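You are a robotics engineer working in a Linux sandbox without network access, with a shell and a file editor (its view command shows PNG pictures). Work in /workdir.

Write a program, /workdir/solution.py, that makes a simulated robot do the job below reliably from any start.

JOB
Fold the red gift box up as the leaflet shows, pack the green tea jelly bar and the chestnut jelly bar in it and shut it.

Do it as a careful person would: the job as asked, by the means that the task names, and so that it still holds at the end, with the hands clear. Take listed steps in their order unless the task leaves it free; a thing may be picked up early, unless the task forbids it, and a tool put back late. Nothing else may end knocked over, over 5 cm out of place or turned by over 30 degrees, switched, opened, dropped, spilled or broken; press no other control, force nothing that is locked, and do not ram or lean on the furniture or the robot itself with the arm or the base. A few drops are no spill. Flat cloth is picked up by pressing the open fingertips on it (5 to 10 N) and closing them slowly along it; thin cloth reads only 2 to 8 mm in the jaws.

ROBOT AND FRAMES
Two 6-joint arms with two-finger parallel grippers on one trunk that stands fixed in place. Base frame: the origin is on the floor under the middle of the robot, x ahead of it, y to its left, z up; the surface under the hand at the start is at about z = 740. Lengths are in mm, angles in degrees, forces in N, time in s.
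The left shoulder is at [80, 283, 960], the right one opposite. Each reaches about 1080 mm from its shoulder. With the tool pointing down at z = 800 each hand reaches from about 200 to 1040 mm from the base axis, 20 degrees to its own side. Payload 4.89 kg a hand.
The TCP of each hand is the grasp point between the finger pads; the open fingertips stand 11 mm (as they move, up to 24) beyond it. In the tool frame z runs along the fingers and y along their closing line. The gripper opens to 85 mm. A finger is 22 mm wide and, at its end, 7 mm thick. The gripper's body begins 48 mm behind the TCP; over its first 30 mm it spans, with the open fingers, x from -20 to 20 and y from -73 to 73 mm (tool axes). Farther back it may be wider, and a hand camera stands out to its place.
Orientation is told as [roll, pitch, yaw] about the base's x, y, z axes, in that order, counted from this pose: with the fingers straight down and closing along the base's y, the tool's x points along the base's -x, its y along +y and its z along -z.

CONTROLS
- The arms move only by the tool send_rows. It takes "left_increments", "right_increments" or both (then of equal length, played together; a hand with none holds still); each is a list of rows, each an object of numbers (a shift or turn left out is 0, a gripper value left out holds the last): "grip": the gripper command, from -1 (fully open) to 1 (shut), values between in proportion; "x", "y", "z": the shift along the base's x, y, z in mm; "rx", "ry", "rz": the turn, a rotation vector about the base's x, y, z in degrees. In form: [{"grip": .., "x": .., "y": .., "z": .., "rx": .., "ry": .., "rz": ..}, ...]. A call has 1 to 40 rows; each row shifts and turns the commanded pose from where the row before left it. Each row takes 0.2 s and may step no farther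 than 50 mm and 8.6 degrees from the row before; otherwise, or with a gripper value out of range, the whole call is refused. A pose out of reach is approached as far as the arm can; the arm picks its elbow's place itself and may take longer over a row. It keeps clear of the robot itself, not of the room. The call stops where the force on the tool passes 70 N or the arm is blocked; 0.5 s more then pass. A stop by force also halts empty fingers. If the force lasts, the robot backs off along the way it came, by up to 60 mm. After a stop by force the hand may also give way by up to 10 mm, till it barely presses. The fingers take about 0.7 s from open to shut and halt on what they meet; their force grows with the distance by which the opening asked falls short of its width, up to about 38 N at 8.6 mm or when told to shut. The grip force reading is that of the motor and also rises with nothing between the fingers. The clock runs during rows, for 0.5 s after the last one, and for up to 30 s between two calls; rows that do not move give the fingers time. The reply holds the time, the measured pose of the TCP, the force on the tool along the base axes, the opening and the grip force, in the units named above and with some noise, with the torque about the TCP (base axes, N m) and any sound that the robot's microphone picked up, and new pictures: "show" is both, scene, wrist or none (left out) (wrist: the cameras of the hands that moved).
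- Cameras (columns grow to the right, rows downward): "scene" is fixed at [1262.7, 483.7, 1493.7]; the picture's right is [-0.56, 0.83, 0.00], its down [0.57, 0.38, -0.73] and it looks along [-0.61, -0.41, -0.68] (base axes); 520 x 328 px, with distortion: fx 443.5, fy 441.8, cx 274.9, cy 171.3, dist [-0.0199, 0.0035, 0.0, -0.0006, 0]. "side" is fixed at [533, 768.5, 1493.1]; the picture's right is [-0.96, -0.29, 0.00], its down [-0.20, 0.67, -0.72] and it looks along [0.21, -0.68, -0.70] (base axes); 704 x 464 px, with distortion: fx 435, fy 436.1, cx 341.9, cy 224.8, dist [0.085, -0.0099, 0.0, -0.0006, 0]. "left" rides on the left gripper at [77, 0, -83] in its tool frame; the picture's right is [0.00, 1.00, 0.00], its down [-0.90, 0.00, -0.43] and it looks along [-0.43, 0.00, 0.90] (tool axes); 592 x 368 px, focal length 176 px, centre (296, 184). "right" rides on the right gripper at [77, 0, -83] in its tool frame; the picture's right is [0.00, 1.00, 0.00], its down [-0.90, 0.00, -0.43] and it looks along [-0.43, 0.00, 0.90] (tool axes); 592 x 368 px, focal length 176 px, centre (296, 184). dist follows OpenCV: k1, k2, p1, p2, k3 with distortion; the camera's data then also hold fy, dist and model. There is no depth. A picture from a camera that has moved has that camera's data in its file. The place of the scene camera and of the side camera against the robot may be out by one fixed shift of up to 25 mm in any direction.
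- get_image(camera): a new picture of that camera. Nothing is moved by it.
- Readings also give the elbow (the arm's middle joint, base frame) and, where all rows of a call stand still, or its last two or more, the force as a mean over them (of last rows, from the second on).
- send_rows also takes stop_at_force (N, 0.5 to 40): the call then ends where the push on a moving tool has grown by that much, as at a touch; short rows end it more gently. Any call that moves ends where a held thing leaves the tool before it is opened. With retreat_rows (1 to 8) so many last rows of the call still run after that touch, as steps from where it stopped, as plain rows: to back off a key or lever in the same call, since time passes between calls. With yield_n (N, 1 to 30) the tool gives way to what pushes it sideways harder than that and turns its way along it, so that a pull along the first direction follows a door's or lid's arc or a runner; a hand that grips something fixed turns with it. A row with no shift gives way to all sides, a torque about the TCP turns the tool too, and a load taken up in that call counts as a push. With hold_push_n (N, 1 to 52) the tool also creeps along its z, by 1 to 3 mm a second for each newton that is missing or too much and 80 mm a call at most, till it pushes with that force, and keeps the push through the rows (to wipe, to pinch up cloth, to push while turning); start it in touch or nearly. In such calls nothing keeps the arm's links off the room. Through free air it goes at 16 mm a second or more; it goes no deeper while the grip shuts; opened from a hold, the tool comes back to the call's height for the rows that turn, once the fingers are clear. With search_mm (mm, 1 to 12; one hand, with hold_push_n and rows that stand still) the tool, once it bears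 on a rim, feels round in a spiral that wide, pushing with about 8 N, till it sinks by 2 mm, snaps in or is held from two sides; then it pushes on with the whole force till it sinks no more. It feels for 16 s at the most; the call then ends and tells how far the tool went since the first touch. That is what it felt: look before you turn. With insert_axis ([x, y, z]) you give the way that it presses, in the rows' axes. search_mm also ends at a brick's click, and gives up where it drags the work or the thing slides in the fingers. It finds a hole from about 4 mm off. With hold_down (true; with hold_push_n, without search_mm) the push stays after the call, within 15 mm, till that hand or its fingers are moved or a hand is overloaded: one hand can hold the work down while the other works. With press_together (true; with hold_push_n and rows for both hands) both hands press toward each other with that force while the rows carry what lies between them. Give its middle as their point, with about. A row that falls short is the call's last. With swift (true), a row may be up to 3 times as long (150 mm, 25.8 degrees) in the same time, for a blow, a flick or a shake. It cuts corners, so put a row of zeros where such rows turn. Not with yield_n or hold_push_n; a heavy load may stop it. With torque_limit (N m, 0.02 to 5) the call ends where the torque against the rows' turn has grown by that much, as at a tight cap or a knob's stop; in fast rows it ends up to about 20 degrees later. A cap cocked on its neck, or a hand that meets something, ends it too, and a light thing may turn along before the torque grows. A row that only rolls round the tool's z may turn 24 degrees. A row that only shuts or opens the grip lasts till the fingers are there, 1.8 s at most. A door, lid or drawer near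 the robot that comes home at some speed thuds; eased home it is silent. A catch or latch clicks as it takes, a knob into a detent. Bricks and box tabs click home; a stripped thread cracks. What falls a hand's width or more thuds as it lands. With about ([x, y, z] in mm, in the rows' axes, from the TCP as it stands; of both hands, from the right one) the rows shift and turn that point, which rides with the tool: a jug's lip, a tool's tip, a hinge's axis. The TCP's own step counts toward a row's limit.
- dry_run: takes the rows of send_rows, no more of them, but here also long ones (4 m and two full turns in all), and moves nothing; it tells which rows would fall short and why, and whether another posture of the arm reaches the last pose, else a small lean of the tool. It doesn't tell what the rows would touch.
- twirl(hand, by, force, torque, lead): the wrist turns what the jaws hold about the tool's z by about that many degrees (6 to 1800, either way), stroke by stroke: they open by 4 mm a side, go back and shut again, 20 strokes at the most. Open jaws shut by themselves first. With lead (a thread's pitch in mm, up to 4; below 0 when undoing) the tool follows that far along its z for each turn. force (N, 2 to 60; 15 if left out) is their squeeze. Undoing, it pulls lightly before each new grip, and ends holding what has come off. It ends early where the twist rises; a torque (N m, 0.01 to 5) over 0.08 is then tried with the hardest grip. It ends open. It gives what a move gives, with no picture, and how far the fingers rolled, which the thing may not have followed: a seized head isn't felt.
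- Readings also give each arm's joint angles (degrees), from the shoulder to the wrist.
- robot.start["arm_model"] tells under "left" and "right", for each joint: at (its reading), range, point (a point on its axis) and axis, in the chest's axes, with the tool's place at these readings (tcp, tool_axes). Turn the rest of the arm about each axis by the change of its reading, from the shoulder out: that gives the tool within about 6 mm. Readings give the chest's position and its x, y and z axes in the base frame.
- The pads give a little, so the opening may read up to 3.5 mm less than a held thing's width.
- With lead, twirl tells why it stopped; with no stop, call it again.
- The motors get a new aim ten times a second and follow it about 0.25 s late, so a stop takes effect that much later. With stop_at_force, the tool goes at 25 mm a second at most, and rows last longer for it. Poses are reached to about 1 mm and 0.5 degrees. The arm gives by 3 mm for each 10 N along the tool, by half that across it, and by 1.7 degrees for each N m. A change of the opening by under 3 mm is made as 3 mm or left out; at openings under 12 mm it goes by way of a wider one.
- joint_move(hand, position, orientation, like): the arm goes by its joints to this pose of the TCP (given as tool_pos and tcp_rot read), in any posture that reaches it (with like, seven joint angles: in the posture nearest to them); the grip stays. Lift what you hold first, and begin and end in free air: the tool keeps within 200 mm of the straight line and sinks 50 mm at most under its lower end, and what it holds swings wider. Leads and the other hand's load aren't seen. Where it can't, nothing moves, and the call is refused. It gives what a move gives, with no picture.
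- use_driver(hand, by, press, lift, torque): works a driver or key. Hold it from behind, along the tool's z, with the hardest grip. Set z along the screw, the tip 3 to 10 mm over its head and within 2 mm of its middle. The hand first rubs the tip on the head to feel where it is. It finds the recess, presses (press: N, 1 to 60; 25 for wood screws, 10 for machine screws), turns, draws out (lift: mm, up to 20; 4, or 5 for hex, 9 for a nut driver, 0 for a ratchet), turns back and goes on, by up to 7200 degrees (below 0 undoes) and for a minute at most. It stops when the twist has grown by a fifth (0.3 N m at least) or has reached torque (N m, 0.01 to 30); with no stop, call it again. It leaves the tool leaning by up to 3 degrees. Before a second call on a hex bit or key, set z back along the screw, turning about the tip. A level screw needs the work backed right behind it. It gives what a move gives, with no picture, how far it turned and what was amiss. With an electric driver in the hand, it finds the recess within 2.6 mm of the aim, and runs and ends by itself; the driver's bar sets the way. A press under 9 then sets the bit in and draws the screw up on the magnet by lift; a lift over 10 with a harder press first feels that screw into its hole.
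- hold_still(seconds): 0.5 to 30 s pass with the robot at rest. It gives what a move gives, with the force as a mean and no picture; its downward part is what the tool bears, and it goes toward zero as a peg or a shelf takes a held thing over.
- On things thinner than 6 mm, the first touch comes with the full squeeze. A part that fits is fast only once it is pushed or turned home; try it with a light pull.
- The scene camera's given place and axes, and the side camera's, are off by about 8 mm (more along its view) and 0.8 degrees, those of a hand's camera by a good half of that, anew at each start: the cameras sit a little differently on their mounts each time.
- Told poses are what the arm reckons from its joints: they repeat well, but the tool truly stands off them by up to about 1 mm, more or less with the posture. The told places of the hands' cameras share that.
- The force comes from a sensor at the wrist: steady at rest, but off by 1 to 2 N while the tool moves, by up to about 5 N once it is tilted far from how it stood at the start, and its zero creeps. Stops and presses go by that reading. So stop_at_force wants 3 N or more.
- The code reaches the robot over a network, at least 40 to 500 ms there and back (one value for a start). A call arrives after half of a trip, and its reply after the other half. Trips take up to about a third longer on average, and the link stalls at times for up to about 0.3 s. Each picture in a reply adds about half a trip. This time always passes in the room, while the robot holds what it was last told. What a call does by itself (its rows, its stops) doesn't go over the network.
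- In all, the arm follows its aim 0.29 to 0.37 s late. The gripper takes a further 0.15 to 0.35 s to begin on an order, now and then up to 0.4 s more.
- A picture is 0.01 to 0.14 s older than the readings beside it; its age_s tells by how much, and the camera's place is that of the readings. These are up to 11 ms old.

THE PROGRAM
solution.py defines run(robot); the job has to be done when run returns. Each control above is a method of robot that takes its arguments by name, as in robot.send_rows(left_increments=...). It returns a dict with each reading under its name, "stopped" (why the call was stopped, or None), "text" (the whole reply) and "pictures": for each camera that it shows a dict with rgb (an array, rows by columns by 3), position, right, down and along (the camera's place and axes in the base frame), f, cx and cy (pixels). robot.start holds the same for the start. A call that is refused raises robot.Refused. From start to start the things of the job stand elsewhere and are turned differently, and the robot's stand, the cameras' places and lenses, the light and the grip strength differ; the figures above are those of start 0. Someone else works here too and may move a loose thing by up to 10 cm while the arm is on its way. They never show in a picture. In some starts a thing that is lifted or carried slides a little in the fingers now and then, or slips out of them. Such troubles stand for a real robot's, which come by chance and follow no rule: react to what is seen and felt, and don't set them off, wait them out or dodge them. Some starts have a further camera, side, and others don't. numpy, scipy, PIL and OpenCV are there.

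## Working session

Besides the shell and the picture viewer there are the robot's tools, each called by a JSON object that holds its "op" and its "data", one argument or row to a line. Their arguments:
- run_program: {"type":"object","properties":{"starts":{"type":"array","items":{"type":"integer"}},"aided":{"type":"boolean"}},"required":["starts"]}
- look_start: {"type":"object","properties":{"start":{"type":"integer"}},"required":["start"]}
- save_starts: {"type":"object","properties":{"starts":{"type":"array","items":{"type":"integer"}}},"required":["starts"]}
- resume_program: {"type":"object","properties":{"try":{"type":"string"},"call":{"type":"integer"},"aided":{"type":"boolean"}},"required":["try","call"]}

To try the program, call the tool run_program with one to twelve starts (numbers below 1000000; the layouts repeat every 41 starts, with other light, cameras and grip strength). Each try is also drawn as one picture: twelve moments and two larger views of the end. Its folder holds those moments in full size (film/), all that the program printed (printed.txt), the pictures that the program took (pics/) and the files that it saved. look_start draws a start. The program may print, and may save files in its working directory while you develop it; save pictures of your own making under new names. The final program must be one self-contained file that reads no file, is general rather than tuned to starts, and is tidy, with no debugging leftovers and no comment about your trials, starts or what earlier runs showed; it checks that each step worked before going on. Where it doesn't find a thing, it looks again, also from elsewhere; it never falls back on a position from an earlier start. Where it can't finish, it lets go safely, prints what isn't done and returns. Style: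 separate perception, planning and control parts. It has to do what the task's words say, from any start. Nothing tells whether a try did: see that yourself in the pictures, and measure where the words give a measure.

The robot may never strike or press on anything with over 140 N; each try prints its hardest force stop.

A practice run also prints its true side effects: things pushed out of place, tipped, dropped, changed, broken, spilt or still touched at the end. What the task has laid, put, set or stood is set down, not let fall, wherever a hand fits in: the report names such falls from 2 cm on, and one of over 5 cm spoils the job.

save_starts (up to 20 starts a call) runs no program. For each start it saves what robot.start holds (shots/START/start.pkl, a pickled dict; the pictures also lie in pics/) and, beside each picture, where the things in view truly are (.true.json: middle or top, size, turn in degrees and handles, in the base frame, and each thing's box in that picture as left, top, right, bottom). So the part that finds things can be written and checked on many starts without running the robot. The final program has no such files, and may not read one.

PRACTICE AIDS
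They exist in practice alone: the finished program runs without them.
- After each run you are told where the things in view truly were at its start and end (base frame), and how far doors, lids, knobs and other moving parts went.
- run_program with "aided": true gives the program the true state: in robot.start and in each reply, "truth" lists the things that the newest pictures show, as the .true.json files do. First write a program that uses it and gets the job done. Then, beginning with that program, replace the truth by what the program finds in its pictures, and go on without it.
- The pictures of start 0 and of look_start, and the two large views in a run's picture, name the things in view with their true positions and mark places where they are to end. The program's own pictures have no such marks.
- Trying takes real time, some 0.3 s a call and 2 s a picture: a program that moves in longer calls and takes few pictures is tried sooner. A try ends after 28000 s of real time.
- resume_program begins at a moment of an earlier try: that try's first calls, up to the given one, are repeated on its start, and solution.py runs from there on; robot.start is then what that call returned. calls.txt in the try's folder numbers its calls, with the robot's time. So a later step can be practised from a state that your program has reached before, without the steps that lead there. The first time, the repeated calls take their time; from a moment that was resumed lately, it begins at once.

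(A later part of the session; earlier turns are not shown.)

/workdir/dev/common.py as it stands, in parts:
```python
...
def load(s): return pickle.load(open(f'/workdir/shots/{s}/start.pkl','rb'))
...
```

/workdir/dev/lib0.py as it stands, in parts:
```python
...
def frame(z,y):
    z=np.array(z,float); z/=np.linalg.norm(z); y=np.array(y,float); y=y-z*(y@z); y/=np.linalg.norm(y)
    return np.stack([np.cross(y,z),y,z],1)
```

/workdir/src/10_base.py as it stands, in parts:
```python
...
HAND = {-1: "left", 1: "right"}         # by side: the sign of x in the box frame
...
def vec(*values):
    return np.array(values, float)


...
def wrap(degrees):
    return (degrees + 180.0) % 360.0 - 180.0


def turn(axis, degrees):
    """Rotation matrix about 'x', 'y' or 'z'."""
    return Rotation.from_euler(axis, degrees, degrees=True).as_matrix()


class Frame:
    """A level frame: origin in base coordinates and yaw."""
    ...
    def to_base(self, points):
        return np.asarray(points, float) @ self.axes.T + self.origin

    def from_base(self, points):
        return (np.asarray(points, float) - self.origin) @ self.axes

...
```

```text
truly, at the end (base frame, mm): red gift box middle [822.0, 107.0, 741.0], turned 146.0 degrees; green tea jelly bar middle [810.0, 412.0, 751.0], turned -32.0 degrees; red gift box inside top [821.0, 106.0, 742.0], turned 146.0 degrees; chestnut jelly bar middle [808.0, -269.0, 751.0], turned 24.0 degrees; red gift box lid middle [722.0, -40.0, 741.0], turned to 0.0 degrees (shut 90.0, open 0.0); red gift box right side middle [725.0, 173.0, 741.0], turned to -0.0 degrees (shut 90.0, open 0.0); red gift box lid flap middle [676.0, -109.0, 741.0], turned to -0.0 degrees (shut 90.0, open 0.0); red gift box right front ear middle [777.0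, 248.0, 741.0], turned to -0.0 degrees (shut 90.0, open 0.0); red gift box right back ear middle [675.0, 98.0, 741.0], turned to 0.0 degrees (shut 90.0, open 0.0); red gift box left lid wing middle [809.0, -103.0, 741.0], turned to 0.0 degrees (shut 90.0, open 0.0); red gift box back wall middle [771.0, 32.0, 741.0], turned to -0.0 degrees (shut 90.0, open 0.0); red gift box right lid wing middle [632.0, 17.0, 741.0], turned to 0.0 degrees (shut 90.0, open 0.0); red gift box left back ear middle [868.0, -33.0, 741.0], turned to 0.0 degrees (shut 90.0, open 0.0); red gift box front wall middle [873.0, 182.0, 741.0], turned to -0.0 degrees (shut 90.0, open 0.0); red gift box wall top middle [889.0, 206.0, 741.0], turned to -0.0 degrees (shut 90.0, open 0.0); red gift box inner wall middle [904.0, 229.0, 741.0], turned to -0.0 degrees (shut 90.0, open 0.0)
truly, parts that move: red gift box lid flap turns from 90 (shut) to 0 (open) degrees: -0 at the start, -0 to -0 on the way, -0 at the end; red gift box left lid wing turns from 90 (shut) to 0 (open) degrees: 0 at the start, 0 to 0 on the way, 0 at the end; red gift box lid turns from 90 (shut) to 0 (open) degrees: 0 at the start, 0 to 0 on the way, 0 at the end; red gift box right side turns from 90 (shut) to 0 (open) degrees: -0 at the start, -0 to -0 on the way, -0 at the end; red gift box right front ear turns from 90 (shut) to 0 (open) degrees: -0 at the start, -0 to -0 on the way, -0 at the end; red gift box right lid wing turns from 90 (shut) to 0 (open) degrees: 0 at the start, 0 to 0 on the way, 0 at the end; red gift box right back ear turns from 90 (shut) to 0 (open) degrees: 0 at the start, 0 to 0 on the way, 0 at the end; red gift box left back ear turns from 90 (shut) to 0 (open) degrees: 0 at the start, 0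 to 0 on the way, 0 at the end
[1.4, 26.0, 0.0, 79.6, 105.8, 68.2, -88.5] [11.6, 31.4, 0.0, 72.5, 108.2, 68.5, -77.9]

start 25: the program ran to its end; ended at 10 s after 3 calls; force stops 0; side effects: none; picture: runs/037_start25/film.png
truly, at the start (base frame, mm): red gift box middle [749.0, -32.0, 741.0], turned 96.0 degrees; green tea jelly bar middle [897.0, 218.0, 751.0], turned 148.0 degrees; red gift box inside top [747.0, -32.0, 742.0], turned 96.0 degrees; chestnut jelly bar middle [660.0, -280.0, 751.0], turned 87.0 degrees; red gift box left lid wing middle [580.0, -158.0, 741.0], turned to 0.0 degrees (shut 90.0, open 0.0); red gift box left back ear middle [671.0, -158.0, 741.0], turned to 0.0 degrees (shut 90.0, open 0.0); red gift box left side middle [761.0, -149.0, 741.0], turned to -0.0 degrees (shut 90.0, open 0.0); red gift box lid middle [572.0, -51.0, 741.0], turned to -0.0 degrees (shut 90.0, open 0.0); red gift box back wall middle [658.0, -42.0, 741.0], turned to -0.0 degrees (shut 90.0, open 0.0); red gift box lid flap middle [489.0, -60.0, 741.0], turned to -0.0 degrees (shut 90.0, open 0.0); red gift box left front ear middle [852.0, -139.0, 741.0], turned to -0.0 degrees (shut 90.0, open 0.0)
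truly, at the end (base frame, mm): red gift box middle [749.0, -32.0, 741.0], turned 96.0 degrees; green tea jelly bar middle [897.0, 218.0, 751.0], turned 148.0 degrees; red gift box inside top [747.0, -32.0, 742.0], turned 96.0 degrees; chestnut jelly bar middle [660.0, -280.0, 751.0], turned 87.0 degrees; red gift box left back ear middle [671.0, -158.0, 741.0], turned to 0.0 degrees (shut 90.0, open 0.0); red gift box right side middle [736.0, 84.0, 741.0], turned to -0.0 degrees (shut 90.0, open 0.0); red gift box right back ear middle [647.0, 74.0, 741.0], turned to 0.0 degrees (shut 90.0, open 0.0); red gift box left side middle [761.0, -149.0, 741.0], turned to -0.0 degrees (shut 90.0, open 0.0); red gift box left lid wing middle [580.0, -158.0, 741.0], turned to 0.0 degrees (shut 90.0, open 0.0); red gift box back wall middle [658.0, -42.0, 741.0], turned to -0.0 degrees (shut 90.0, open 0.0); red gift box right front ear middle [827.0, 93.0, 741.0], turned to -0.0 degrees (shut 90.0, open 0.0); red gift box right lid wing middle [557.0, 55.0, 741.0], turned to 0.0 degrees (shut 90.0, open 0.0); red gift box left front ear middle [852.0, -139.0, 741.0], turned to -0.0 degrees (shut 90.0, open 0.0); red gift box lid middle [572.0, -51.0, 741.0], turned to -0.0 degrees (shut 90.0, open 0.0); red gift box front wall middle [839.0, -23.0, 741.0], turned to -0.0 degrees (shut 90.0, open 0.0); red gift box wall top middle [867.0, -20.0, 741.0], turned to -0.0 degrees (shut 90.0, open 0.0)
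truly, parts that move: red gift box left lid wing turns from 90 (shut) to 0 (open) degrees: 0 at the start, 0 to 0 on the way, 0 at the end; red gift box left back ear turns from 90 (shut) to 0 (open) degrees: 0 at the start, 0 to 0 on the way, 0 at the end; red gift box left side turns from 90 (shut) to 0 (open) degrees: -0 at the start, -0 to -0 on the way, -0 at the end; red gift box lid turns from 90 (shut) to 0 (open) degrees: -0 at the start, -0 to -0 on the way, -0 at the end; red gift box back wall turns from 90 (shut) to 0 (open) degrees: -0 at the start, -0 to -0 on the way, -0 at the end; red gift box lid flap turns from 90 (shut) to 0 (open) degrees: -0 at the start, -0 to -0 on the way, -0 at the end; red gift box left front ear turns from 90 (shut) to 0 (open) degrees: -0 at the start, -0 to -0 on the way, -0 at the end; red gift box right lid wing turns from 90 (shut) to 0 (open) degrees: 0 at the start, 0 to 0 on the way, 0 at the end
[10.1, 26.8, 0.0, 79.6, 110.4, 68.2, -79.2] [3.4, 23.3, 0.0, 83.9, 108.8, 67.9, -86.2]

start 31: the program ran to its end; ended at 9 s after 3 calls; force stops 0; side effects: none; picture: runs/037_start31/film.png
truly, at the start (base frame, mm): red gift box middle [682.0, 48.0, 741.0], turned 47.0 degrees; green tea jelly bar middle [771.0, 240.0, 751.0], turned 146.0 degrees; red gift box inside top [681.0, 49.0, 742.0], turned 47.0 degrees; chestnut jelly bar middle [747.0, -274.0, 751.0], turned 178.0 degrees; red gift box right lid wing middle [623.0, 250.0, 741.0], turned to 0.0 degrees (shut 90.0, open 0.0); red gift box lid flap middle [491.0, 226.0, 741.0], turned to -0.0 degrees (shut 90.0, open 0.0); red gift box lid middle [552.0, 169.0, 741.0], turned to 0.0 degrees (shut 90.0, open 0.0); red gift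 box right back ear middle [696.0, 195.0, 741.0], turned to 0.0 degrees (shut 90.0, open 0.0); red gift box back wall middle [616.0, 110.0, 741.0], turned to -0.0 degrees (shut 90.0, open 0.0); red gift box right side middle [762.0, 134.0, 741.0], turned to -0.0 degrees (shut 90.0, open 0.0); red gift box left lid wing middle [476.0, 93.0, 741.0], turned to 0.0 degrees (shut 90.0, open 0.0); red gift box left front ear middle [669.0, -100.0, 741.0], turned to -0.0 degrees (shut 90.0, open 0.0); red gift box left side middle [602.0, -37.0, 741.0], turned to -0.0 degrees (shut 90.0, open 0.0); red gift box left back ear middle [536.0, 24.0, 741.0], turned to 0.0 degrees (shut 90.0, open 0.0); red gift box right front ear middle [828.0, 71.0, 741.0], turned to -0.0 degrees (shut 90.0, open 0.0); red gift box front wall middle [748.0, -14.0, 741.0], turned to -0.0 degrees (shut 90.0, open 0.0)
truly, at the end (base frame, mm): red gift box middle [682.0, 48.0, 741.0], turned 47.0 degrees; green tea jelly bar middle [771.0, 240.0, 751.0], turned 146.0 degrees; red gift box inside top [681.0, 49.0, 742.0], turned 47.0 degrees; chestnut jelly bar middle [747.0, -274.0, 751.0], turned 178.0 degrees; red gift box left side middle [602.0, -37.0, 741.0], turned to -0.0 degrees (shut 90.0, open 0.0); red gift box right back ear middle [696.0, 195.0, 741.0], turned to 0.0 degrees (shut 90.0, open 0.0); red gift box right lid wing middle [623.0, 250.0, 741.0], turned to 0.0 degrees (shut 90.0, open 0.0); red gift box left front ear middle [669.0, -100.0, 741.0], turned to -0.0 degrees (shut 90.0, open 0.0); red gift box back wall middle [616.0, 110.0, 741.0], turned to -0.0 degrees (shut 90.0, open 0.0); red gift box lid middle [552.0, 169.0, 741.0], turned to 0.0 degrees (shut 90.0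, open 0.0); red gift box front wall middle [748.0, -14.0, 741.0], turned to -0.0 degrees (shut 90.0, open 0.0); red gift box left back ear middle [536.0, 24.0, 741.0], turned to 0.0 degrees (shut 90.0, open 0.0); red gift box wall top middle [769.0, -33.0, 741.0], turned to -0.0 degrees (shut 90.0, open 0.0); red gift box right side middle [762.0, 134.0, 741.0], turned to -0.0 degrees (shut 90.0, open 0.0); red gift box inner wall middle [789.0, -52.0, 741.0], turned to -0.0 degrees (shut 90.0, open 0.0); red gift box lid flap middle [491.0, 226.0, 741.0], turned to -0.0 degrees (shut 90.0, open 0.0)
truly, parts that move: red gift box right lid wing turns from 90 (shut) to 0 (open) degrees: 0 at the start, 0 to 0 on the way, 0 at the end; red gift box lid flap turns from 90 (shut) to 0 (open) degrees: -0 at the start, -0 to -0 on the way, -0 at the end; red gift box lid turns from 90 (shut) to 0 (open) degrees: 0 at the start, 0 to 0 on the way, 0 at the end; red gift box right back ear turns from 90 (shut) to 0 (open) degrees: 0 at the start, 0 to 0 on the way, 0 at the end; red gift box back wall turns from 90 (shut) to 0 (open) degrees: -0 at the start, -0 to -0 on the way, -0 at the end; red gift box right side turns from 90 (shut) to 0 (open) degrees: -0 at the start, -0 to -0 on the way, -0 at the end; red gift box left lid wing turns from 90 (shut) to 0 (open) degrees: 0 at the start, 0 to 0 on the way, 0 at the end; red gift box left front ear turns from 90 (shut) to 0 (open) degrees: -0 at the start, -0 to -0 on the way, -0 at the end
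[-0.3, 15.3, 0.0, 94.4, 109.6, 68.1, -90.1] [14.6, 22.7, 0.0, 86.0, 114.9, 68.6, -74.1]

start 34: the program ran to its end; ended at 10 s after 3 calls; force stops 0; side effects: none; picture: runs/037_start34/film.png
truly, at the start (base frame, mm): red gift box middle [768.0, 172.0, 741.0], turned -125.0 degrees; green tea jelly bar middle [861.0, 371.0, 751.0], turned 119.0 degrees; red gift box inside top [769.0, 171.0, 742.0], turned -125.0 degrees; chestnut jelly bar middle [855.0, -308.0, 751.0], turned 139.0 degrees; red gift box inner wall middle [648.0, 257.0, 741.0], turned to -0.0 degrees (shut 90.0, open 0.0); red gift box wall top middle [671.0, 241.0, 741.0], turned to -0.0 degrees (shut 90.0, open 0.0); red gift box front wall middle [694.0, 224.0, 741.0], turned to -0.0 degrees (shut 90.0, open 0.0); red gift box right front ear middle [626.0, 129.0, 741.0], turned to -0.0 degrees (shut 90.0, open 0.0); red gift box left front ear middle [761.0, 320.0, 741.0], turned to -0.0 degrees (shut 90.0, open 0.0); red gift box right back ear middle [775.0, 25.0, 741.0], turned to 0.0 degrees (shut 90.0, open 0.0); red gift box right side middle [701.0, 76.0, 741.0], turned to -0.0 degrees (shut 90.0, open 0.0); red gift box right lid wing middle [855.0, -20.0, 741.0], turned to 0.0 degrees (shut 90.0, open 0.0); red gift box left side middle [836.0, 268.0, 741.0], turned to -0.0 degrees (shut 90.0, open 0.0); red gift box back wall middle [843.0, 120.0, 741.0], turned to -0.0 degrees (shut 90.0, open 0.0)
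truly, at the end (base frame, mm): red gift box middle [768.0, 172.0, 741.0], turned -125.0 degrees; green tea jelly bar middle [861.0, 371.0, 751.0], turned 119.0 degrees; red gift box inside top [769.0, 171.0, 742.0], turned -125.0 degrees; chestnut jelly bar middle [855.0, -308.0, 751.0], turned 139.0 degrees; red gift box front wall middle [694.0, 224.0, 741.0], turned to -0.0 degrees (shut 90.0, open 0.0); red gift box wall top middle [671.0, 241.0, 741.0], turned to -0.0 degrees (shut 90.0, open 0.0); red gift box right back ear middle [775.0, 25.0, 741.0], turned to 0.0 degrees (shut 90.0, open 0.0); red gift box inner wall middle [648.0, 257.0, 741.0], turned to -0.0 degrees (shut 90.0, open 0.0); red gift box right side middle [701.0, 76.0, 741.0], turned to -0.0 degrees (shut 90.0, open 0.0); red gift box right front ear middle [626.0, 129.0, 741.0], turned to -0.0 degrees (shut 90.0, open 0.0); red gift box left front ear middle [761.0, 320.0, 741.0], turned to -0.0 degrees (shut 90.0, open 0.0); red gift box right lid wing middle [855.0, -20.0, 741.0], turned to 0.0 degrees (shut 90.0, open 0.0); red gift box left side middle [836.0, 268.0, 741.0], turned to -0.0 degrees (shut 90.0, open 0.0); red gift box back wall middle [843.0, 120.0, 741.0], turned to -0.0 degrees (shut 90.0, open 0.0); red gift box left back ear middle [909.0, 216.0, 741.0], turned to 0.0 degrees (shut 90.0, open 0.0); red gift box lid middle [914.0, 70.0, 741.0], turned to 0.0 degrees (shut 90.0, open 0.0)
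truly, parts that move: red gift box inner wall turns from 90 (shut) to 0 (open) degrees: -0 at the start, -0 to -0 on the way, -0 at the end; red gift box wall top turns from 90 (shut) to 0 (open) degrees: -0 at the start, -0 to -0 on the way, -0 at the end; red gift box front wall turns from 90 (shut) to 0 (open) degrees: -0 at the start, -0 to -0 on the way, -0 at the end; red gift box right front ear turns from 90 (shut) to 0 (open) degrees: -0 at the start, -0 to -0 on the way, -0 at the end; red gift box left front ear turns from 90 (shut) to 0 (open) degrees: -0 at the start, -0 to -0 on the way, -0 at the end; red gift box right back ear turns from 90 (shut) to 0 (open) degrees: 0 at the start, 0 to 0 on the way, 0 at the end; red gift box right side turns from 90 (shut) to 0 (open) degrees: -0 at the start, -0 to -0 on the way, -0 at the end; red gift box right lid wing turns from 90 (shut) to 0 (open) degrees: 0 at the start, 0 to 0 on the way, 0 at the end
[-0.4, 25.3, 0.0, 80.6, 105.8, 67.8, -90.3] [13.1, 32.4, 0.0, 71.2, 108.8, 68.7, -76.0]

start 35: the program ran to its end; ended at 10 s after 3 calls; force stops 0; side effects: none; picture: runs/037_start35/film.png
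truly, at the start (base frame, mm): red gift box middle [789.0, -78.0, 741.0], turned 165.0 degrees; green tea jelly bar middle [681.0, 325.0, 751.0], turned 137.0 degrees; red gift box inside top [788.0, -80.0, 742.0], turned 165.0 degrees; chestnut jelly bar middle [727.0, -337.0, 753.0], turned 178.0 degrees; red gift box right lid wing middle [639.0, -226.0, 741.0], turned to 0.0 degrees (shut 90.0, open 0.0); red gift box right back ear middle [653.0, -136.0, 741.0], turned to 0.0 degrees (shut 90.0, open 0.0); red gift box right front ear middle [699.0, 40.0, 741.0], turned to -0.0 degrees (shut 90.0, open 0.0); red gift box lid flap middle [722.0, -330.0, 741.0], turned to -0.0 degrees (shut 90.0, open 0.0); red gift box lid middle [743.0, -250.0, 741.0], turned to -0.0 degrees (shut 90.0, open 0.0); red gift box right side middle [675.0, -48.0, 741.0], turned to -0.0 degrees (shut 90.0, open 0.0); red gift box back wall middle [765.0, -166.0, 741.0], turned to -0.0 degrees (shut 90.0, open 0.0); red gift box inner wall middle [826.0, 64.0, 741.0], turned to -0.0 degrees (shut 90.0, open 0.0); red gift box wall top middle [819.0, 37.0, 741.0], turned to -0.0 degrees (shut 90.0, open 0.0); red gift box front wall middle [812.0, 9.0, 741.0], turned to -0.0 degrees (shut 90.0, open 0.0); red gift box left lid wing middle [846.0, -281.0, 741.0], turned to 0.0 degrees (shut 90.0, open 0.0)
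truly, at the end (base frame, mm): red gift box middle [789.0, -78.0, 741.0], turned 165.0 degrees; green tea jelly bar middle [681.0, 325.0, 751.0], turned 137.0 degrees; red gift box inside top [788.0, -80.0, 742.0], turned 165.0 degrees; chestnut jelly bar middle [727.0, -337.0, 753.0], turned 178.0 degrees; red gift box right front ear middle [699.0, 40.0, 741.0], turned to -0.0 degrees (shut 90.0, open 0.0); red gift box lid middle [743.0, -250.0, 741.0], turned to -0.0 degrees (shut 90.0, open 0.0); red gift box back wall middle [765.0, -166.0, 741.0], turned to -0.0 degrees (shut 90.0, open 0.0); red gift box right lid wing middle [639.0, -226.0, 741.0], turned to 0.0 degrees (shut 90.0, open 0.0); red gift box right back ear middle [653.0, -136.0, 741.0], turned to 0.0 degrees (shut 90.0, open 0.0); red gift box front wall middle [812.0, 9.0, 741.0], turned to -0.0 degrees (shut 90.0, open 0.0); red gift box right side middle [675.0, -48.0, 741.0], turned to -0.0 degrees (shut 90.0, open 0.0); red gift box wall top middle [819.0, 37.0, 741.0], turned to -0.0 degrees (shut 90.0, open 0.0); red gift box inner wall middle [826.0, 64.0, 741.0], turned to -0.0 degrees (shut 90.0, open 0.0); red gift box lid flap middle [722.0, -330.0, 741.0], turned to -0.0 degrees (shut 90.0, open 0.0); red gift box left lid wing middle [846.0, -281.0, 741.0], turned to 0.0 degrees (shut 90.0, open 0.0); red gift box left back ear middle [878.0, -195.0, 741.0], turned to 0.0 degrees (shut 90.0, open 0.0)
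truly, parts that move: red gift box right lid wing turns from 90 (shut) to 0 (open) degrees: 0 at the start, 0 to 0 on the way, 0 at the end; red gift box right back ear turns from 90 (shut) to 0 (open) degrees: 0 at the start, 0 to 0 on the way, 0 at the end; red gift box right front ear turns from 90 (shut) to 0 (open) degrees: -0 at the start, -0 to -0 on the way, -0 at the end; red gift box lid flap turns from 90 (shut) to 0 (open) degrees: -0 at the start, -0 to -0 on the way, -0 at the end; red gift box lid turns from 90 (shut) to 0 (open) degrees: -0 at the start, -0 to -0 on the way, -0 at the end; red gift box right side turns from 90 (shut) to 0 (open) degrees: -0 at the start, -0 to -0 on the way, -0 at the end; red gift box back wall turns from 90 (shut) to 0 (open) degrees: -0 at the start, -0 to -0 on the way, -0 at the end; red gift box inner wall turns from 90 (shut) to 0 (open) degrees: -0 at the start, -0 to -0 on the way, -0 at the end
[13.1, 32.5, 0.0, 70.9, 108.5, 68.6, -76.0] [-0.4, 25.1, 0.0, 80.9, 106.1, 67.8, -90.2]
```

```bash
ls /workdir/runs | tail -12
```

```text
035_start8
036_start8
037_start1
037_start13
037_start16
037_start20
037_start23
037_start24
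037_start25
037_start31
037_start34
037_start35
```

```bash
cd /workdir; cat > src/20_shapes.py <<'E'


# ======================================================================================
# The things. Box frame: origin under the middle of the box's floor, x to its right,
# y toward the lid, z up. A fold's angle is 0 when flat and grows as it is folded in.
# ======================================================================================

CARD = 1.5
BAR = vec(52, 100, 23)
BARS = {-1: ("green tea jelly bar", "green"), 1: ("chestnut jelly bar", "yellow")}


def _across(*half):
    """An outline that is the same on both sides, from its right half."""
    return list(half) + [(-x, y) for x, y in reversed(half)]


# name: (the panel it hangs on, a point of its crease, the way it lies from there, its outline when flat)
PANELS = {
    "floor": (None, (0, 0), (0, 0), _across((91, -64.5), (91, 64.5))),
    "front wall": ("floor", (0, -64.5), (0, -1), _across((91, -116.5), (91, -64.5))),
    "wall top": ("front wall", (0, -116.5), (0, -1), _across((88, -121.5), (91, -116.5))),
    "inner wall": ("wall top", (0, -121.5), (0, -1), _across((88, -172), (88, -121.5))),
    "back wall": ("floor", (0, 64.5), (0, 1), _across((91, 64.5), (91, 116.6))),
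    "lid": ("back wall", (0, 116.6), (0, 1), _across((87.5, 116.6), (87.5, 238.7))),
    "flap": ("lid", (0, 238.7), (0, 1), _across((87, 238.7), (72, 283.5))),
}
for _side, _name in HAND.items():
    for _panel, (_parent, *_plan) in {
        "side": ("floor", (91, 0), (1, 0), (91, -62.25), (143, -62.25), (143, 62.25), (91, 62.25)),
        "front ear": (_name + " side", (0, -62.25), (0, -1),
                      (92.5, -121.5), (134, -121.5), (143, -101), (143, -62.25), (92.5, -62.25)),
        "back ear": (_name + " side", (0, 62.25), (0, 1),
                     (92.5, 62.25), (143, 62.25), (143, 98), (134, 118), (92.5, 118)),
        "wing": ("lid", (87.5, 0), (1, 0), (87.5, 120), (104, 124), (113, 133), (124, 148), (134, 170),
                 (134, 215), (87.5, 238)),
    }.items():
        _crease, _way, *_outline = [(_side * x, y) for x, y in _plan]
        PANELS[f"{_name} {_panel}"] = (_parent, _crease, _way, _outline)


def slab(outline, thickness):
    return vec(*[(x, y, z) for z in (0, thickness) for x, y in outline])


def box_parts(folds):
    """The corners of each panel in the box frame, for the angles of the folds."""
    placed, parts = {None: (np.eye(3), np.zeros(3))}, []
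    for name, (parent, crease, (dx, dy), outline) in PANELS.items():
        axes, shift = placed[parent]
        if folds.get(name):
            hinge = vec(*crease, CARD / 2)
            bend = Rotation.from_rotvec(folds[name] * vec(dy, -dx, 0), degrees=True).as_matrix()
            axes, shift = axes @ bend, shift + axes @ (hinge - bend @ hinge)
        placed[name] = axes, shift
        parts.append(slab(outline, CARD) @ axes.T + shift)
    return parts


def bar_parts(_folds=None):
    x, y = BAR[:2] / 2
    return [slab(_across((x, -y), (x, y)), BAR[2])]
E
cat > src/30_sight.py <<'E'


# ======================================================================================
# Perception: the known shapes are fitted to the outlines that the hand cameras see.
# ======================================================================================

class View:
    """One picture of a hand's camera, sorted by colour."""

    def __init__(self, hand, picture):
        self.hand = hand
        self.position = vec(*picture["position"])
        self.axes = np.stack([picture[key] for key in ("right", "down", "along")], 1)
        self.focal, self.middle = picture["f"], vec(picture["cx"], picture["cy"]) - 0.5
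        self.rgb = np.asarray(picture["rgb"], np.float32)
        red, green, blue = cv2.split(cv2.GaussianBlur(self.rgb, (0, 0), 0.7))
        total = red + green + blue + 30
        blueness = (blue - red) / total
        self.masks = {
            "red": ((red - 2 * green + blue) / total > 0.08) & (blueness < -0.12),
            "green": ((green - red) / total > 0.03) & ((green - blue) / total > 0.06),
            "yellow": ((green - blue) / total > 0.13) & (red > green) & (red < 2 * green - blue),
            "mat": (blueness > 0.045) & (blue > green) & (total > 110),
        }

    def camera(self, mount):
        """Place and axes, with the mount's error (a shift and a small turn) taken out."""
        return (self.position + self.axes @ mount[:3],
                self.axes @ Rotation.from_rotvec(mount[3:], degrees=True).as_matrix())

    def project(self, points, mount):
        position, axes = self.camera(mount)
        seen = (points - position) @ axes
        return self.middle + self.focal * seen[..., :2] / np.maximum(seen[..., 2:], 10.0)

    def votes(self, colour):
        """For each pixel: 1 where it shows that colour, -1 where it shows what the thing would hide."""
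        behind = self.masks["mat"] if colour == "red" else self.masks["mat"] | self.masks["red"]
        return self.masks[colour].astype(np.float32) - behind


def sample(image, pixels):
    pixels = pixels.astype(np.float32)
    return cv2.remap(image, pixels[..., 0], pixels[..., 1], cv2.INTER_LINEAR)


def paint(shape, outlines):
    """A mask of the convex hulls of the outlines, given as (column, row)."""
    mask = np.zeros(shape, np.uint8)
    for outline in outlines:
        cv2.fillConvexPoly(mask, cv2.convexHull(np.round(16 * outline).astype(np.int32)), 1, shift=4)
    return mask


def outline_marks(view, outlines, colour, reach):
    """Looks for the thing's edge across its expected outline.

    Gives for each edge point found the corners it lies between, how far between them, the outline's
    normal and the point itself; and at how many places the outline was looked for.
    """
    covered = paint(view.rgb.shape[:2], outlines).astype(np.float32)
    ends, shares, normals, first = [], [], [], 0
    for outline in outlines:
        hull = cv2.convexHull(outline.astype(np.float32), returnPoints=False)[:, 0]
        for a, b in zip(hull, np.roll(hull, -1)):
            along = outline[b] - outline[a]
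            length = np.linalg.norm(along)
            if 5 < length < 1000:
                for share in np.linspace(2.5 / length, 1 - 2.5 / length, int(length / 3)):
                    ends.append((first + a, first + b))
                    shares.append([share])
                    normals.append(vec(along[1], -along[0]) / length)
        first += len(outline)
    ends, shares = np.array(ends, int).reshape(-1, 2), np.reshape(shares, (-1, 1))
    normals, corners = np.reshape(normals, (-1, 2)), np.concatenate(outlines)
    points = corners[ends[:, 0]] * (1 - shares) + corners[ends[:, 1]] * shares
    free = np.all((points > 4) & (points < vec(*covered.shape[::-1]) - 5), 1)
    if not free.any():
        return ends[free], shares[free], normals[free], points[free], 0
    free &= sample(covered, points[:, None] + normals[:, None] * vec(1.8, 3, 5)[:, None]).max(1) < 0.5
    ends, shares, normals, points = ends[free], shares[free], normals[free], points[free]
    if not free.any():
        return ends, shares, normals, points, 0

    steps = np.arange(-reach - 2.5, reach + 2.6, 0.5)
    lines = points[:, None] + normals[:, None] * steps[:, None]
    votes = sample(view.votes(colour), lines)
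    tint = sample(view.rgb @ TINTS[colour].astype(np.float32), lines)
    inner, outer = slice(None, -10), slice(10, None)
    drop = (tint[:, 3:-7] - tint[:, 7:-3]) * (votes[:, inner] > 0.5) * (votes[:, outer] < -0.5)
    best = np.argmax(drop * (1 - 0.4 * np.abs(steps[5:-5]) / reach), 1)
    found = drop[np.arange(len(best)), best] > 10
    edge = np.take_along_axis(tint, best[:, None] + np.arange(11), 1)
    inside = np.clip((edge - edge[:, -1:]) / np.maximum(edge[:, :1] - edge[:, -1:], 1), 0, 1)
    offsets = steps[best] + 0.5 * (inside.sum(1) - 0.5)
    marks = ends, shares, normals, points + normals * offsets[:, None]
    return (*(values[found] for values in marks), int(np.count_nonzero(np.any(votes, 1))))


TINTS = {"red": vec(1, 0, -1), "green": vec(-0.5, 1, -0.5), "yellow": vec(0, 1, -1)}
CELL = 4.0                              # of the maps of the table top


def map_cells(middle, reach):
    """A square of points on the table top, rows along x and columns along y."""
    steps = np.arange(-int(reach / CELL), int(reach / CELL) + 1) * CELL
    return middle + np.stack([*np.meshgrid(steps, steps, indexing="ij"), np.zeros((len(steps),) * 2)], -1)


class Eyes:
    """Finds the table, the box and the bars; knows the table's height and how the cameras sit."""

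    def __init__(self, table_height):
        self.height = table_height
        self.mounts = {hand: np.zeros(6) for hand in HAND.values()}

    def _mapped(self, view, image, cells):
        return sample(image.astype(np.float32), view.project(cells, self.mounts[view.hand]))

    def _outlines(self, view, parts, frame):
        return [view.project(frame.to_base(part), self.mounts[view.hand]) for part in parts]

    def search(self, views, parts, colour, middle, reach, yaws, within=None):
        """The frame, up to `reach` from the middle, whose shape covers most of that colour."""
        middle, shapes = vec(*middle[:2], self.height), {}
        for view in views:
            camera = view.camera(self.mounts[view.hand])[0] - middle
            for yaw in yaws:
                turned = [part @ turn("z", yaw).T for part in parts]
                shapes[view, yaw] = [(camera + (part - camera) * camera[2] / (camera[2] - part[:, 2:]))[:, 1::-1] / CELL
                                     for part in turned]
        half = min(150, int(max(np.abs(outline).max() for shape in shapes.values() for outline in shape)) + 1)
        cells = map_cells(middle, reach + half * CELL)
        maps = {view: self._mapped(view, view.votes(colour), cells) for view in views}
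        places = cells[half:-half, half:-half]
        best = 0.0, None
        for yaw in yaws:
            stencils = {view: paint((2 * half + 1,) * 2, [outline + half for outline in shapes[view, yaw]])
                        for view in views}
            scores = sum(cv2.matchTemplate(maps[view], stencil.astype(np.float32), cv2.TM_CCORR)
                         for view, stencil in stencils.items())
            if within:
                scores = scores * within(places)
            if scores.max() > best[0]:
                best = scores.max(), Frame(places[np.unravel_index(scores.argmax(), scores.shape)], yaw)
        return best[1]

    def _fit(self, views, colour, model, values, spreads, reaches):
        """Adjusts the values of model(values) -> (parts in the base frame, mounts) to the edges seen.

        Gives them with the share of the visible outline that agrees.
        """
        first, values, agreeing, tried = vec(*values), vec(*values), 0, 0
        for reach in reaches:
            parts, mounts = model(values)
            marks = [outline_marks(view, [view.project(part, mounts[view.hand]) for part in parts], colour, reach)
                     for view in views]

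            def misses(trial):
                parts, mounts = model(trial)
                corners, gaps = np.concatenate(parts), []
                for view, (ends, shares, normals, points, _) in zip(views, marks):
                    pixels = view.project(corners, mounts[view.hand])
                    expected = pixels[ends[:, 0]] * (1 - shares) + pixels[ends[:, 1]] * shares
                    gaps.append(np.sum((expected - points) * normals, 1))
                return np.concatenate(gaps)

            gaps = misses(values)
            slopes = np.stack([(misses(values + 0.05 * unit) - gaps) / 0.05 for unit in np.eye(len(values))], 1)
            step, stiffness = np.zeros(len(values)), 1 / vec(*spreads) ** 2
            for _ in range(8):
                weights = 1 / (1 + ((gaps + slopes @ step) * 6 / reach) ** 2)
                step = -np.linalg.solve(slopes.T @ (slopes * weights[:, None]) + np.diag(stiffness),
                                        slopes.T @ (gaps * weights) + stiffness * (values - first))
            values = values + step
            agreeing, tried = np.count_nonzero(np.abs(gaps + slopes @ step) < 1.2), sum(m[-1] for m in marks)
        return values, agreeing / max(tried, 25)

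    def calibrate(self, views, frame, felt=False):
        """Learns the cameras' mounts and, unless it was felt, the table's height from the flat blank."""
        flat = box_parts({})

        def model(values):
            placed = Frame((*values[:2], values[3]), values[2])
            return [placed.to_base(part) for part in flat], dict(zip(HAND.values(), values[4:].reshape(2, 6)))

        values = [*frame.origin[:2], frame.yaw, self.height, *np.concatenate(list(self.mounts.values()))]
        spreads = [100, 100, 30, 0.01 if felt else 20] + 2 * [3, 3, 3, 0.4, 0.4, 0.4]
        values, agreement = self._fit(views, "red", model, values, spreads, (12, 8, 5, 3, 3))
        if agreement < 0.5:
            return None
        self.height, self.mounts = values[3], model(values)[1]
        return Frame((*values[:2], self.height), values[2])

    def refine(self, views, shape, colour, frame, folds, loose=()):
        """Fits the frame and the folds named; gives None where the outline does not agree."""
        def model(values):
            placed = Frame((*values[:2], self.height), values[2])
            return [placed.to_base(part) for part in shape({**folds, **dict(zip(loose, values[3:]))})], self.mounts

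        values = [*frame.origin[:2], frame.yaw] + [folds.get(name, 0.0) for name in loose]
        values, agreement = self._fit(views, colour, model, values, [30, 30, 10] + [2] * len(loose), (8, 5, 3, 3))
        self.agreement = agreement
        if agreement < 0.45:
            return None
        folds.update(zip(loose, values[3:]))
        return Frame((*values[:2], self.height), values[2])

    def _likeliest_angle(self, views, frame, folds, name):
        """Tries a fold at all angles; keeps the expected one unless the pictures speak against it."""
        expected, votes = folds.get(name, 0.0), [view.votes("red") for view in views]

        def score(angle):
            parts = box_parts({**folds, name: angle})
            return sum(float(np.sum(vote * paint(vote.shape, self._outlines(view, parts, frame))))
                       for view, vote in zip(views, votes)) - 1.5 * abs(angle - expected)
        return max([expected, *range(-50 if "ear" in name else 0, 131, 10)], key=score)

    def box(self, views, frame, folds, unsure=()):
        """Finds the box near where it was; corrects the angles in `folds` that are named as unsure."""
        for reach, yaws in ((24, range(-6, 7, 3)), (140, range(-45, 46, 3))):
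            found = self.search(views, box_parts(folds), "red", frame.origin, reach, frame.yaw + vec(*yaws))
            if found is None:
                continue
            angles = dict(folds)
            found = self.refine(views, box_parts, "red", found, angles) or found
            for name in unsure:
                angles[name] = self._likeliest_angle(views, found, angles, name)
            found = self.refine(views, box_parts, "red", found, angles, unsure)
            if found and (self.agreement > 0.7 or reach > 100):
                folds.update(angles)
                return found
        return None

    def bar(self, views, colour, middle, reach, within=None):
        yaws = np.arange(-180, 0, 7.5)
        found = self.search(views, bar_parts(), colour, middle, reach, yaws, within)
        found = found and self.search(views, bar_parts(), colour, found.origin, 24, yaws, within)
        return found and self.refine(views, bar_parts, colour, found, {})

    def table(self, views):
        return Table(self, views)
E
cat > dev/t_perc.py <<'E'
import sys,pickle,glob,time
exec(''.join(open(f'/workdir/src/{n}').read() for n in ('10_base.py','20_shapes.py','30_sight.py')))
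np.set_printoptions(suppress=True,precision=1,linewidth=200)
def views(run):
    V=[];T={}
    for f in sorted(glob.glob(f'/workdir/runs/{run}/v*.pkl')):
        d=pickle.load(open(f,'rb')); T=d['truth']; V+=[View(k,p) for k,p in d['pictures'].items()]
    return V,T
def draw(eyes,v,parts,frame,colour='red',k=2):
    im=cv2.resize(v.rgb.astype('u1'),None,fx=k,fy=k,interpolation=cv2.INTER_CUBIC)
    o=eyes._outlines(v,parts,frame)
    for q in o: cv2.polylines(im,[cv2.convexHull(np.round(((q+.5)*k-.5)*16).astype('i4'))],True,(255,255,255),1,cv2.LINE_AA,4)
    for p in outline_marks(v,o,colour,3)[3]: cv2.circle(im,tuple(np.round((p+.5)*k-.5).astype(int).tolist()),1,(0,0,0),-1)
    return im
if __name__=='__main__':
  RES=[]
  for s in (1,13,16,20,23,24,25,31,34,35):
    V,T=views(f'037_start{s}'); e=Eyes(740.); t0=time.time()
    f=e.search(V[:4],box_parts({}),'red',(700,0),330,np.arange(0,360,4)); t1=time.time()
    g=e.calibrate(V,f); b=T['red gift box']
    print(s,f.origin,f.yaw,'->',g.origin-vec(*b['centre'][:2],740),round(wrap(g.yaw-b['yaw']),1),e.mounts['left'],e.mounts['right'],round(t1-t0,1),round(time.time()-t1,1),end=' ')
    e.height=740.; g=e.calibrate(V,g,True); print(g.origin[:2]-b['centre'][:2],end=' ')
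    for side,(n,c) in BARS.items():
        r=e.bar(V[:4],c,(720,-side*280),330); print(r and (r.origin[:2]-T[n]['centre'][:2],round(wrap(2*(r.yaw-T[n]['yaw']))/2,1),round(e.agreement,2)),end=' ')
    print()
    for v in V[4:]:
        parts=box_parts({}); o=e._outlines(v,parts,g); ends,sh,nr,pts,_=outline_marks(v,o,'red',4)
        C=np.concatenate(parts); X=C[ends[:,0]]*(1-sh)+C[ends[:,1]]*sh
        pos,ax=v.camera(e.mounts[v.hand]); ray=np.c_[(pts-v.middle)/v.focal,np.ones(len(pts))]@ax.T
        RES.append(g.from_base(pos+ray*((740+X[:,2:]-pos[2])/ray[:,2:])))
  P=np.concatenate(RES); k=3; im=np.full((480*k,170*k,3),255,'u1')
  px=lambda p:np.c_[np.abs(p[:,0])*k,(295-p[:,1])*k]
  for q in box_parts({}):
      q=q[:len(q)//2].copy(); q[:,0]=np.maximum(q[:,0],0); cv2.polylines(im,[np.round(px(q)*16).astype('i4')],True,(255,0,0),1,cv2.LINE_AA,4)
  for p,q in zip(px(P).round().astype(int),P):
      if 0<=p[1]<480*k and p[0]<170*k: im[p[1],p[0]]=(0,0,255) if q[0]>0 else (0,150,0)
  cv2.imwrite('/workdir/dev/m1.png',np.hstack([im[:240*k],im[240*k:]])[...,::-1])
E
python3 dev/t_perc.py
```

```text
1 [572. -80. 740.] 120.0 -> [0.1 1.6 3.6] -0.5 [ 3.8  2.3  2.1 -0.5  0.3 -0.3] [-3.   2.1 -5.  -0.2  0.1  0.2] 1.1 0.2 [-0.1  1.9] (array([-1.3,  1.9]), -0.5, np.float64(0.87)) (array([-0. ,  0.6]), 0.8, np.float64(0.94)) 
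13 [808. -88. 740.] 356.0 -> [-0.9 -0.7 -0.2] 0.4 [-4.   5.1 10.2  0.3 -0.3 -0.2] [ 0.7 -0.6  1.2  0.4  0.1 -0.2] 0.8 0.1 [-0.9 -1. ] (array([2.3, 0.1]), 0.2, np.float64(0.85)) (array([-0.3, -1. ]), 0.1, np.float64(0.77)) 
16 [ 652. -100.  740.] 176.0 -> [-0.2 -1.1  1. ] -0.6 [-2.3  2.1  2.   0.4 -0.5  0.6] [ 0.2  4.9 13.5  0.1 -0.2  0.1] 1.1 0.3 [-0.6 -1.2] (array([ 2.3, -2.6]), -0.2, np.float64(0.94)) (array([-1.3, -3.6]), 0.2, np.float64(0.85)) 
20 [ 840. -128.  740.] 60.0 -> [1.  0.3 0. ] -0.1 [ 2.2 -0.2  7.2  0.8  0.4 -0.1] [-0.   0.8 -7.8  0.5 -0.2  0. ] 1.2 0.3 [ 1. -0.] (array([2.3, 0.7]), 0.2, np.float64(0.92)) (array([ 2.6, -3. ]), 0.2, np.float64(0.76)) 
23 [588. -44. 740.] 20.0 -> [-1.2 -0.  -4.2] -0.1 [ 0.7 -1.6 -3.7  0.2 -0.2  0.2] [ 3.9  0.8  2.4  0.1 -0.3  0.1] 1.3 0.3 [-0.6 -0. ] (array([-0.4,  0.8]), -0.3, np.float64(0.8)) (array([1.2, 0.8]), -0.3, np.float64(0.83)) 
24 [828. 108. 740.] 144.0 -> [ 0.4 -0.2 -4.9] -0.1 [-2.9 -3.1  7.1  0.5 -0.4  0.2] [-3.6  0.5 -3.6  0.5 -0.1 -0.1] 1.0 0.1 [ 1.1 -0.3] (array([3.1, 2.5]), 1.3, np.float64(0.74)) (array([ 1.1, -1. ]), -0.6, np.float64(0.9)) 
25 [748. -32. 740.] 96.0 -> [0.2 0.6 0.9] 0.1 [-0.6 -1.1 -2.5 -0.1 -0.3 -0.4] [ 1.1 -1.2 -2.8  0.   0.6 -0.2] 0.6 0.1 [0.2 0.9] (array([2.2, 2. ]), -0.4, np.float64(0.91)) (array([0.5, 0.8]), 0.0, np.float64(0.6)) 
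31 [680.  48. 740.] 48.0 -> [-0.2 -0.3  0.4] 0.2 [-0.4  3.2 -0.8  0.1 -0.  -0.3] [-1.   1.8  6.1 -0.3  0.4 -0.2] 0.8 0.3 [-0.3 -0.1] (array([-0.7, -1.6]), 0.5, np.float64(0.89)) (array([ 2.4, -1.7]), 0.8, np.float64(0.75)) 
34 [772. 168. 740.] 236.0 -> [0.  0.9 0.7] -0.0 [-3.6 -2.  -0.2  0.5  0.2 -0.2] [ 4.3 -1.4 -3.  -0.3  0.  -0. ] 1.1 0.3 [-0.3  1. ] (array([1.2, 1.5]), 1.2, np.float64(0.97)) (array([1.8, 0.4]), 0.7, np.float64(0.83)) 
35 [788. -76. 740.] 164.0 -> [-0.6 -0.8 -1.7] 0.1 [-0.4  1.4  3.1 -0.2 -0.2  0. ] [-1.   2.8  1.6  0.7 -0.5 -0.2] 1.0 0.3 [-0.5 -1.1] (array([ 1.7, -0.4]), 0.6, np.float64(0.97)) (array([ 0.7, -3.7]), -0.1, np.float64(0.81)) 
```

View /workdir/dev/m1.png

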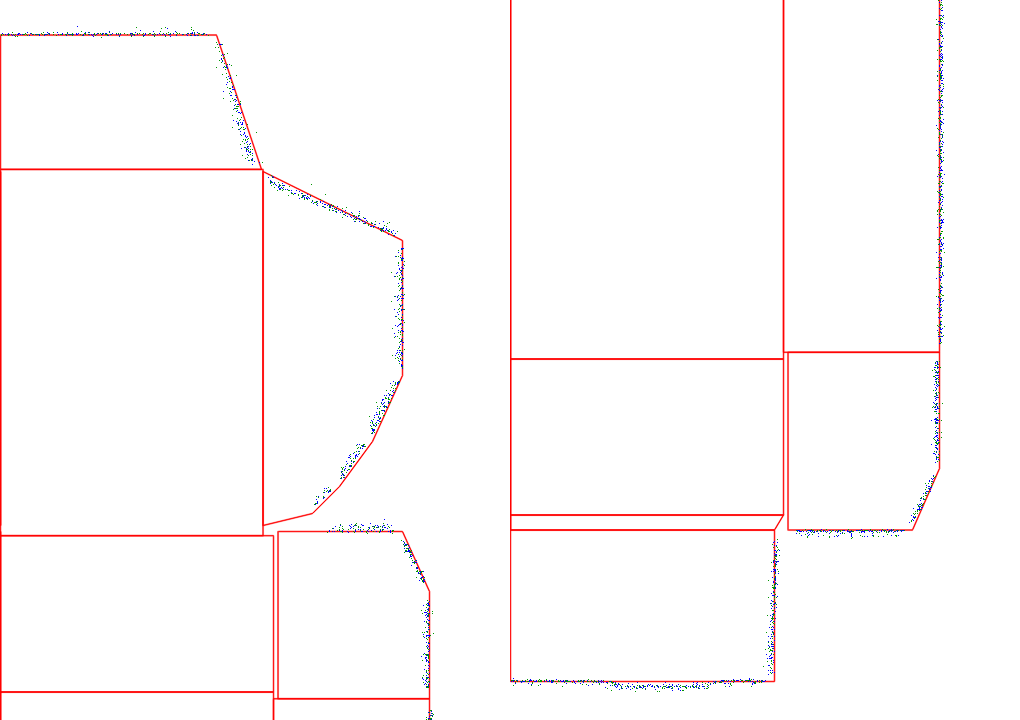

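```bash
cd /workdir; python3 - <<'E'
s=open('src/20_shapes.py').read()
s=s.replace('_across((88, -121.5), (91, -116.5))','_across((88.5, -121.5), (91, -116.5))')
s=s.replace('_across((88, -172), (88, -121.5))','_across((86.3, -172), (88.5, -121.5))')
s=s.replace('_across((87, 238.7), (72, 283.5))','_across((84.7, 238.7), (71.5, 283.5))')
s=s.replace('(92.5, -121.5), (134, -121.5), (143, -101), (143, -62.25), (92.5, -62.25)','(92.5, -122.7), (132.7, -122.7), (142, -101), (142, -62.25), (92.5, -62.25)')
s=s.replace('(92.5, 62.25), (143, 62.25), (143, 98), (134, 118), (92.5, 118)','(92.5, 62.25), (142, 62.25), (142, 98), (132.7, 119.5), (92.5, 119.5)')
s=s.replace('''(87.5, 120), (104, 124), (113, 133), (124, 148), (134, 170),
                 (134, 215), (87.5, 238)),''','''(87.5, 120), (103, 125.5), (114, 137), (124, 152), (133.5, 174),
                 (133.5, 216.7), (87.5, 235.3)),
        "tab": ("inner wall", (0, -172), (0, -1), (33, -173.7), (67, -173.7), (67, -165), (33, -165)),''')
open('src/20_shapes.py','w').write(s)
s=open('src/30_sight.py').read()
a=s.index("    def table(self, views):")
s=s[:a]+'''    def table(self, views, blank):
        """Maps the free part of the table top: the mat, and what lies flat or small on it."""
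        middle = vec(700, 0, self.height)
        cells = map_cells(middle, 720)
        mat = np.max([self._mapped(view, view.masks["mat"], cells) for view in views], 0) > 0.5
        mat = ndimage.binary_opening(mat, iterations=2)
        free = mat | (paint(mat.shape, [(blank.to_base(part) - cells[0, 0])[:, 1::-1] / CELL
                                        for part in box_parts({})]) > 0)
        labels, _ = ndimage.label(ndimage.binary_closing(free, iterations=2))
        free = labels == np.bincount(labels[labels > 0], minlength=1).argmax()
        free = ndimage.binary_fill_holes(ndimage.binary_closing(free, np.ones((13, 13))))
        return Table(cells[0, 0], free)


class Table:
    """Where on the table top there is room."""

    def __init__(self, corner, free):
        self.corner, self.free = corner, free
        self.clearance = CELL * ndimage.distance_transform_edt(np.pad(free, 1))[1:-1, 1:-1]

    def room(self, points):
        """How far points lie from the table's edge and from what stands on it."""
        index = np.round((np.asarray(points)[..., :2] - self.corner[:2]) / CELL).astype(int)
        index = np.clip(index, 0, len(self.free) - 1)
        return self.clearance[index[..., 0], index[..., 1]]

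    def span(self, y, half_width):
        """The nearest and the farthest x between which a strip along x is free."""
        first, last = (int(round((y + way * half_width - self.corner[1]) / CELL)) for way in (-1, 1))
        labels, _ = ndimage.label(self.free[:, first:last + 1].all(1))
        rows = np.flatnonzero(labels == np.bincount(labels[labels > 0], minlength=1).argmax())
        return self.corner[0] + CELL * rows[0], self.corner[0] + CELL * rows[-1]
'''
open('src/30_sight.py','w').write(s)
E
python3 dev/t_perc.py | cut -c1-50,120-; cat > dev/t_table.py <<'E'
from t_perc import *
ims=[]
for s in (1,13,16,20,23,24,25,31,34,35):
    V,T=views(f'037_start{s}'); e=Eyes(740.)
    f=e.search(V[:4],box_parts({}),'red',(700,0),330,np.arange(0,360,4)); g=e.calibrate(V,f,True)
    t=e.table(V[:4],g); print(s,[t.span(y,100) for y in (-100,0,100)],t.span(0,240))
    c=map_cells(vec(700,0,740),720); im=np.stack([e._mapped(V[2],V[2].rgb[...,k],c) for k in range(3)],-1).astype('u1')
    im[t.free&~ndimage.binary_erosion(t.free)]=(255,255,0); ims.append(im[50:320])
cv2.imwrite('m2.png',np.vstack([np.hstack(ims[:4]),np.hstack(ims[4:8]),np.hstack(ims[8:]+ims[8:])])[...,::-1])
E
cd dev; python3 t_table.py | sed 's/np.float64//g'
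```

```text
1 [572. -80. 740.] 120.0 -> [-0.1  1.3  3.8] -0.3 .3 [-0.6  1.6] (array([-1.3,  0.4]), 0.1, np.float64(0.84)) (array([-0.7,  1. ]), 0.8, np.float64(0.94)) 
13 [808. -88. 740.] 356.0 -> [-1.2 -0.3 -0.3] 0.4 .2 [-1.3 -0.7] (array([ 2.2, -0. ]), 0.3, np.float64(0.89)) (array([-0.6, -0.9]), -0.0, np.float64(0.77)) 
16 [ 652. -100.  740.] 176.0 -> [-0.4 -1.1  2.3] -.9 0.2 [-0.9 -1. ] (array([ 2.2, -2. ]), 0.1, np.float64(0.97)) (array([-2. , -2.7]), -0.2, np.float64(0.86)) 
20 [ 840. -128.  740.] 60.0 -> [ 0.6 -0.2 -0.4] -09 0.2 [ 0.6 -0.5] (array([ 2.6, -0. ]), 0.0, np.float64(0.93)) (array([ 1.6, -2.7]), 0.1, np.float64(0.77)) 
23 [588. -44. 740.] 20.0 -> [-1.2 -0.1 -3.5] -0.2 .2 [-0.6 -0.1] (array([-0.5,  0.7]), -0.4, np.float64(0.82)) (array([0.8, 0.5]), -0.3, np.float64(0.85)) 
24 [832. 108. 740.] 144.0 -> [ 0.   0.  -4.9] -0.10.2 [ 0.8 -0.1] (array([2.5, 1.9]), 0.8, np.float64(0.76)) (array([ 1.7, -0.5]), -0.1, np.float64(0.89)) 
25 [748. -32. 740.] 96.0 -> [-0.2  0.8  1. ] 0.2 [2 [-0.3  1.1] (array([0.8, 1.8]), -0.1, np.float64(0.91)) (array([0.7, 1.5]), -0.1, np.float64(0.59)) 
31 [680.  48. 740.] 48.0 -> [-0.5 -0.4 -0.2] 0.0 [2 [-0.6 -0.2] (array([-0.7, -2. ]), 0.3, np.float64(0.9)) (array([ 1.8, -1.2]), 0.7, np.float64(0.75)) 
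34 [772. 168. 740.] 236.0 -> [0.1 0.3 0.7] -0.1 [- [-0.1  0.2] (array([1. , 0.4]), 0.9, np.float64(0.96)) (array([ 0.9, -0.3]), 0.4, np.float64(0.83)) 
35 [792. -76. 740.] 164.0 -> [-1.1 -0.8 -0.4] 0.1 .2 [-1.2 -1.1] (array([ 1.3, -1.2]), 0.4, np.float64(0.99)) (array([ 0.3, -3.1]), -0.2, np.float64(0.81)) 
1 [((304.0), (836.0)), ((304.0), (824.0)), ((304.0), (824.0))] ((304.0), (824.0))
13 [((456.0), (944.0)), ((456.0), (948.0)), ((456.0), (956.0))] ((456.0), (944.0))
16 [((304.0), (880.0)), ((304.0), (876.0)), ((304.0), (876.0))] ((304.0), (876.0))
20 [((456.0), (1016.0)), ((456.0), (1016.0)), ((456.0), (1016.0))] ((456.0), (1016.0))
23 [((308.0), (748.0)), ((308.0), (756.0)), ((308.0), (764.0))] ((308.0), (748.0))
24 [((508.0), (1056.0)), ((508.0), (1056.0)), ((504.0), (1060.0))] ((508.0), (1056.0))
25 [((508.0), (996.0)), ((508.0), (996.0)), ((508.0), (996.0))] ((508.0), (996.0))
31 [((356.0), (904.0)), ((356.0), (904.0)), ((356.0), (916.0))] ((356.0), (904.0))
34 [((504.0), (1068.0)), ((504.0), (1060.0)), ((504.0), (1056.0))] ((504.0), (1056.0))
35 [((452.0), (1016.0)), ((456.0), (1016.0)), ((456.0), (1016.0))] ((456.0), (1016.0))
```

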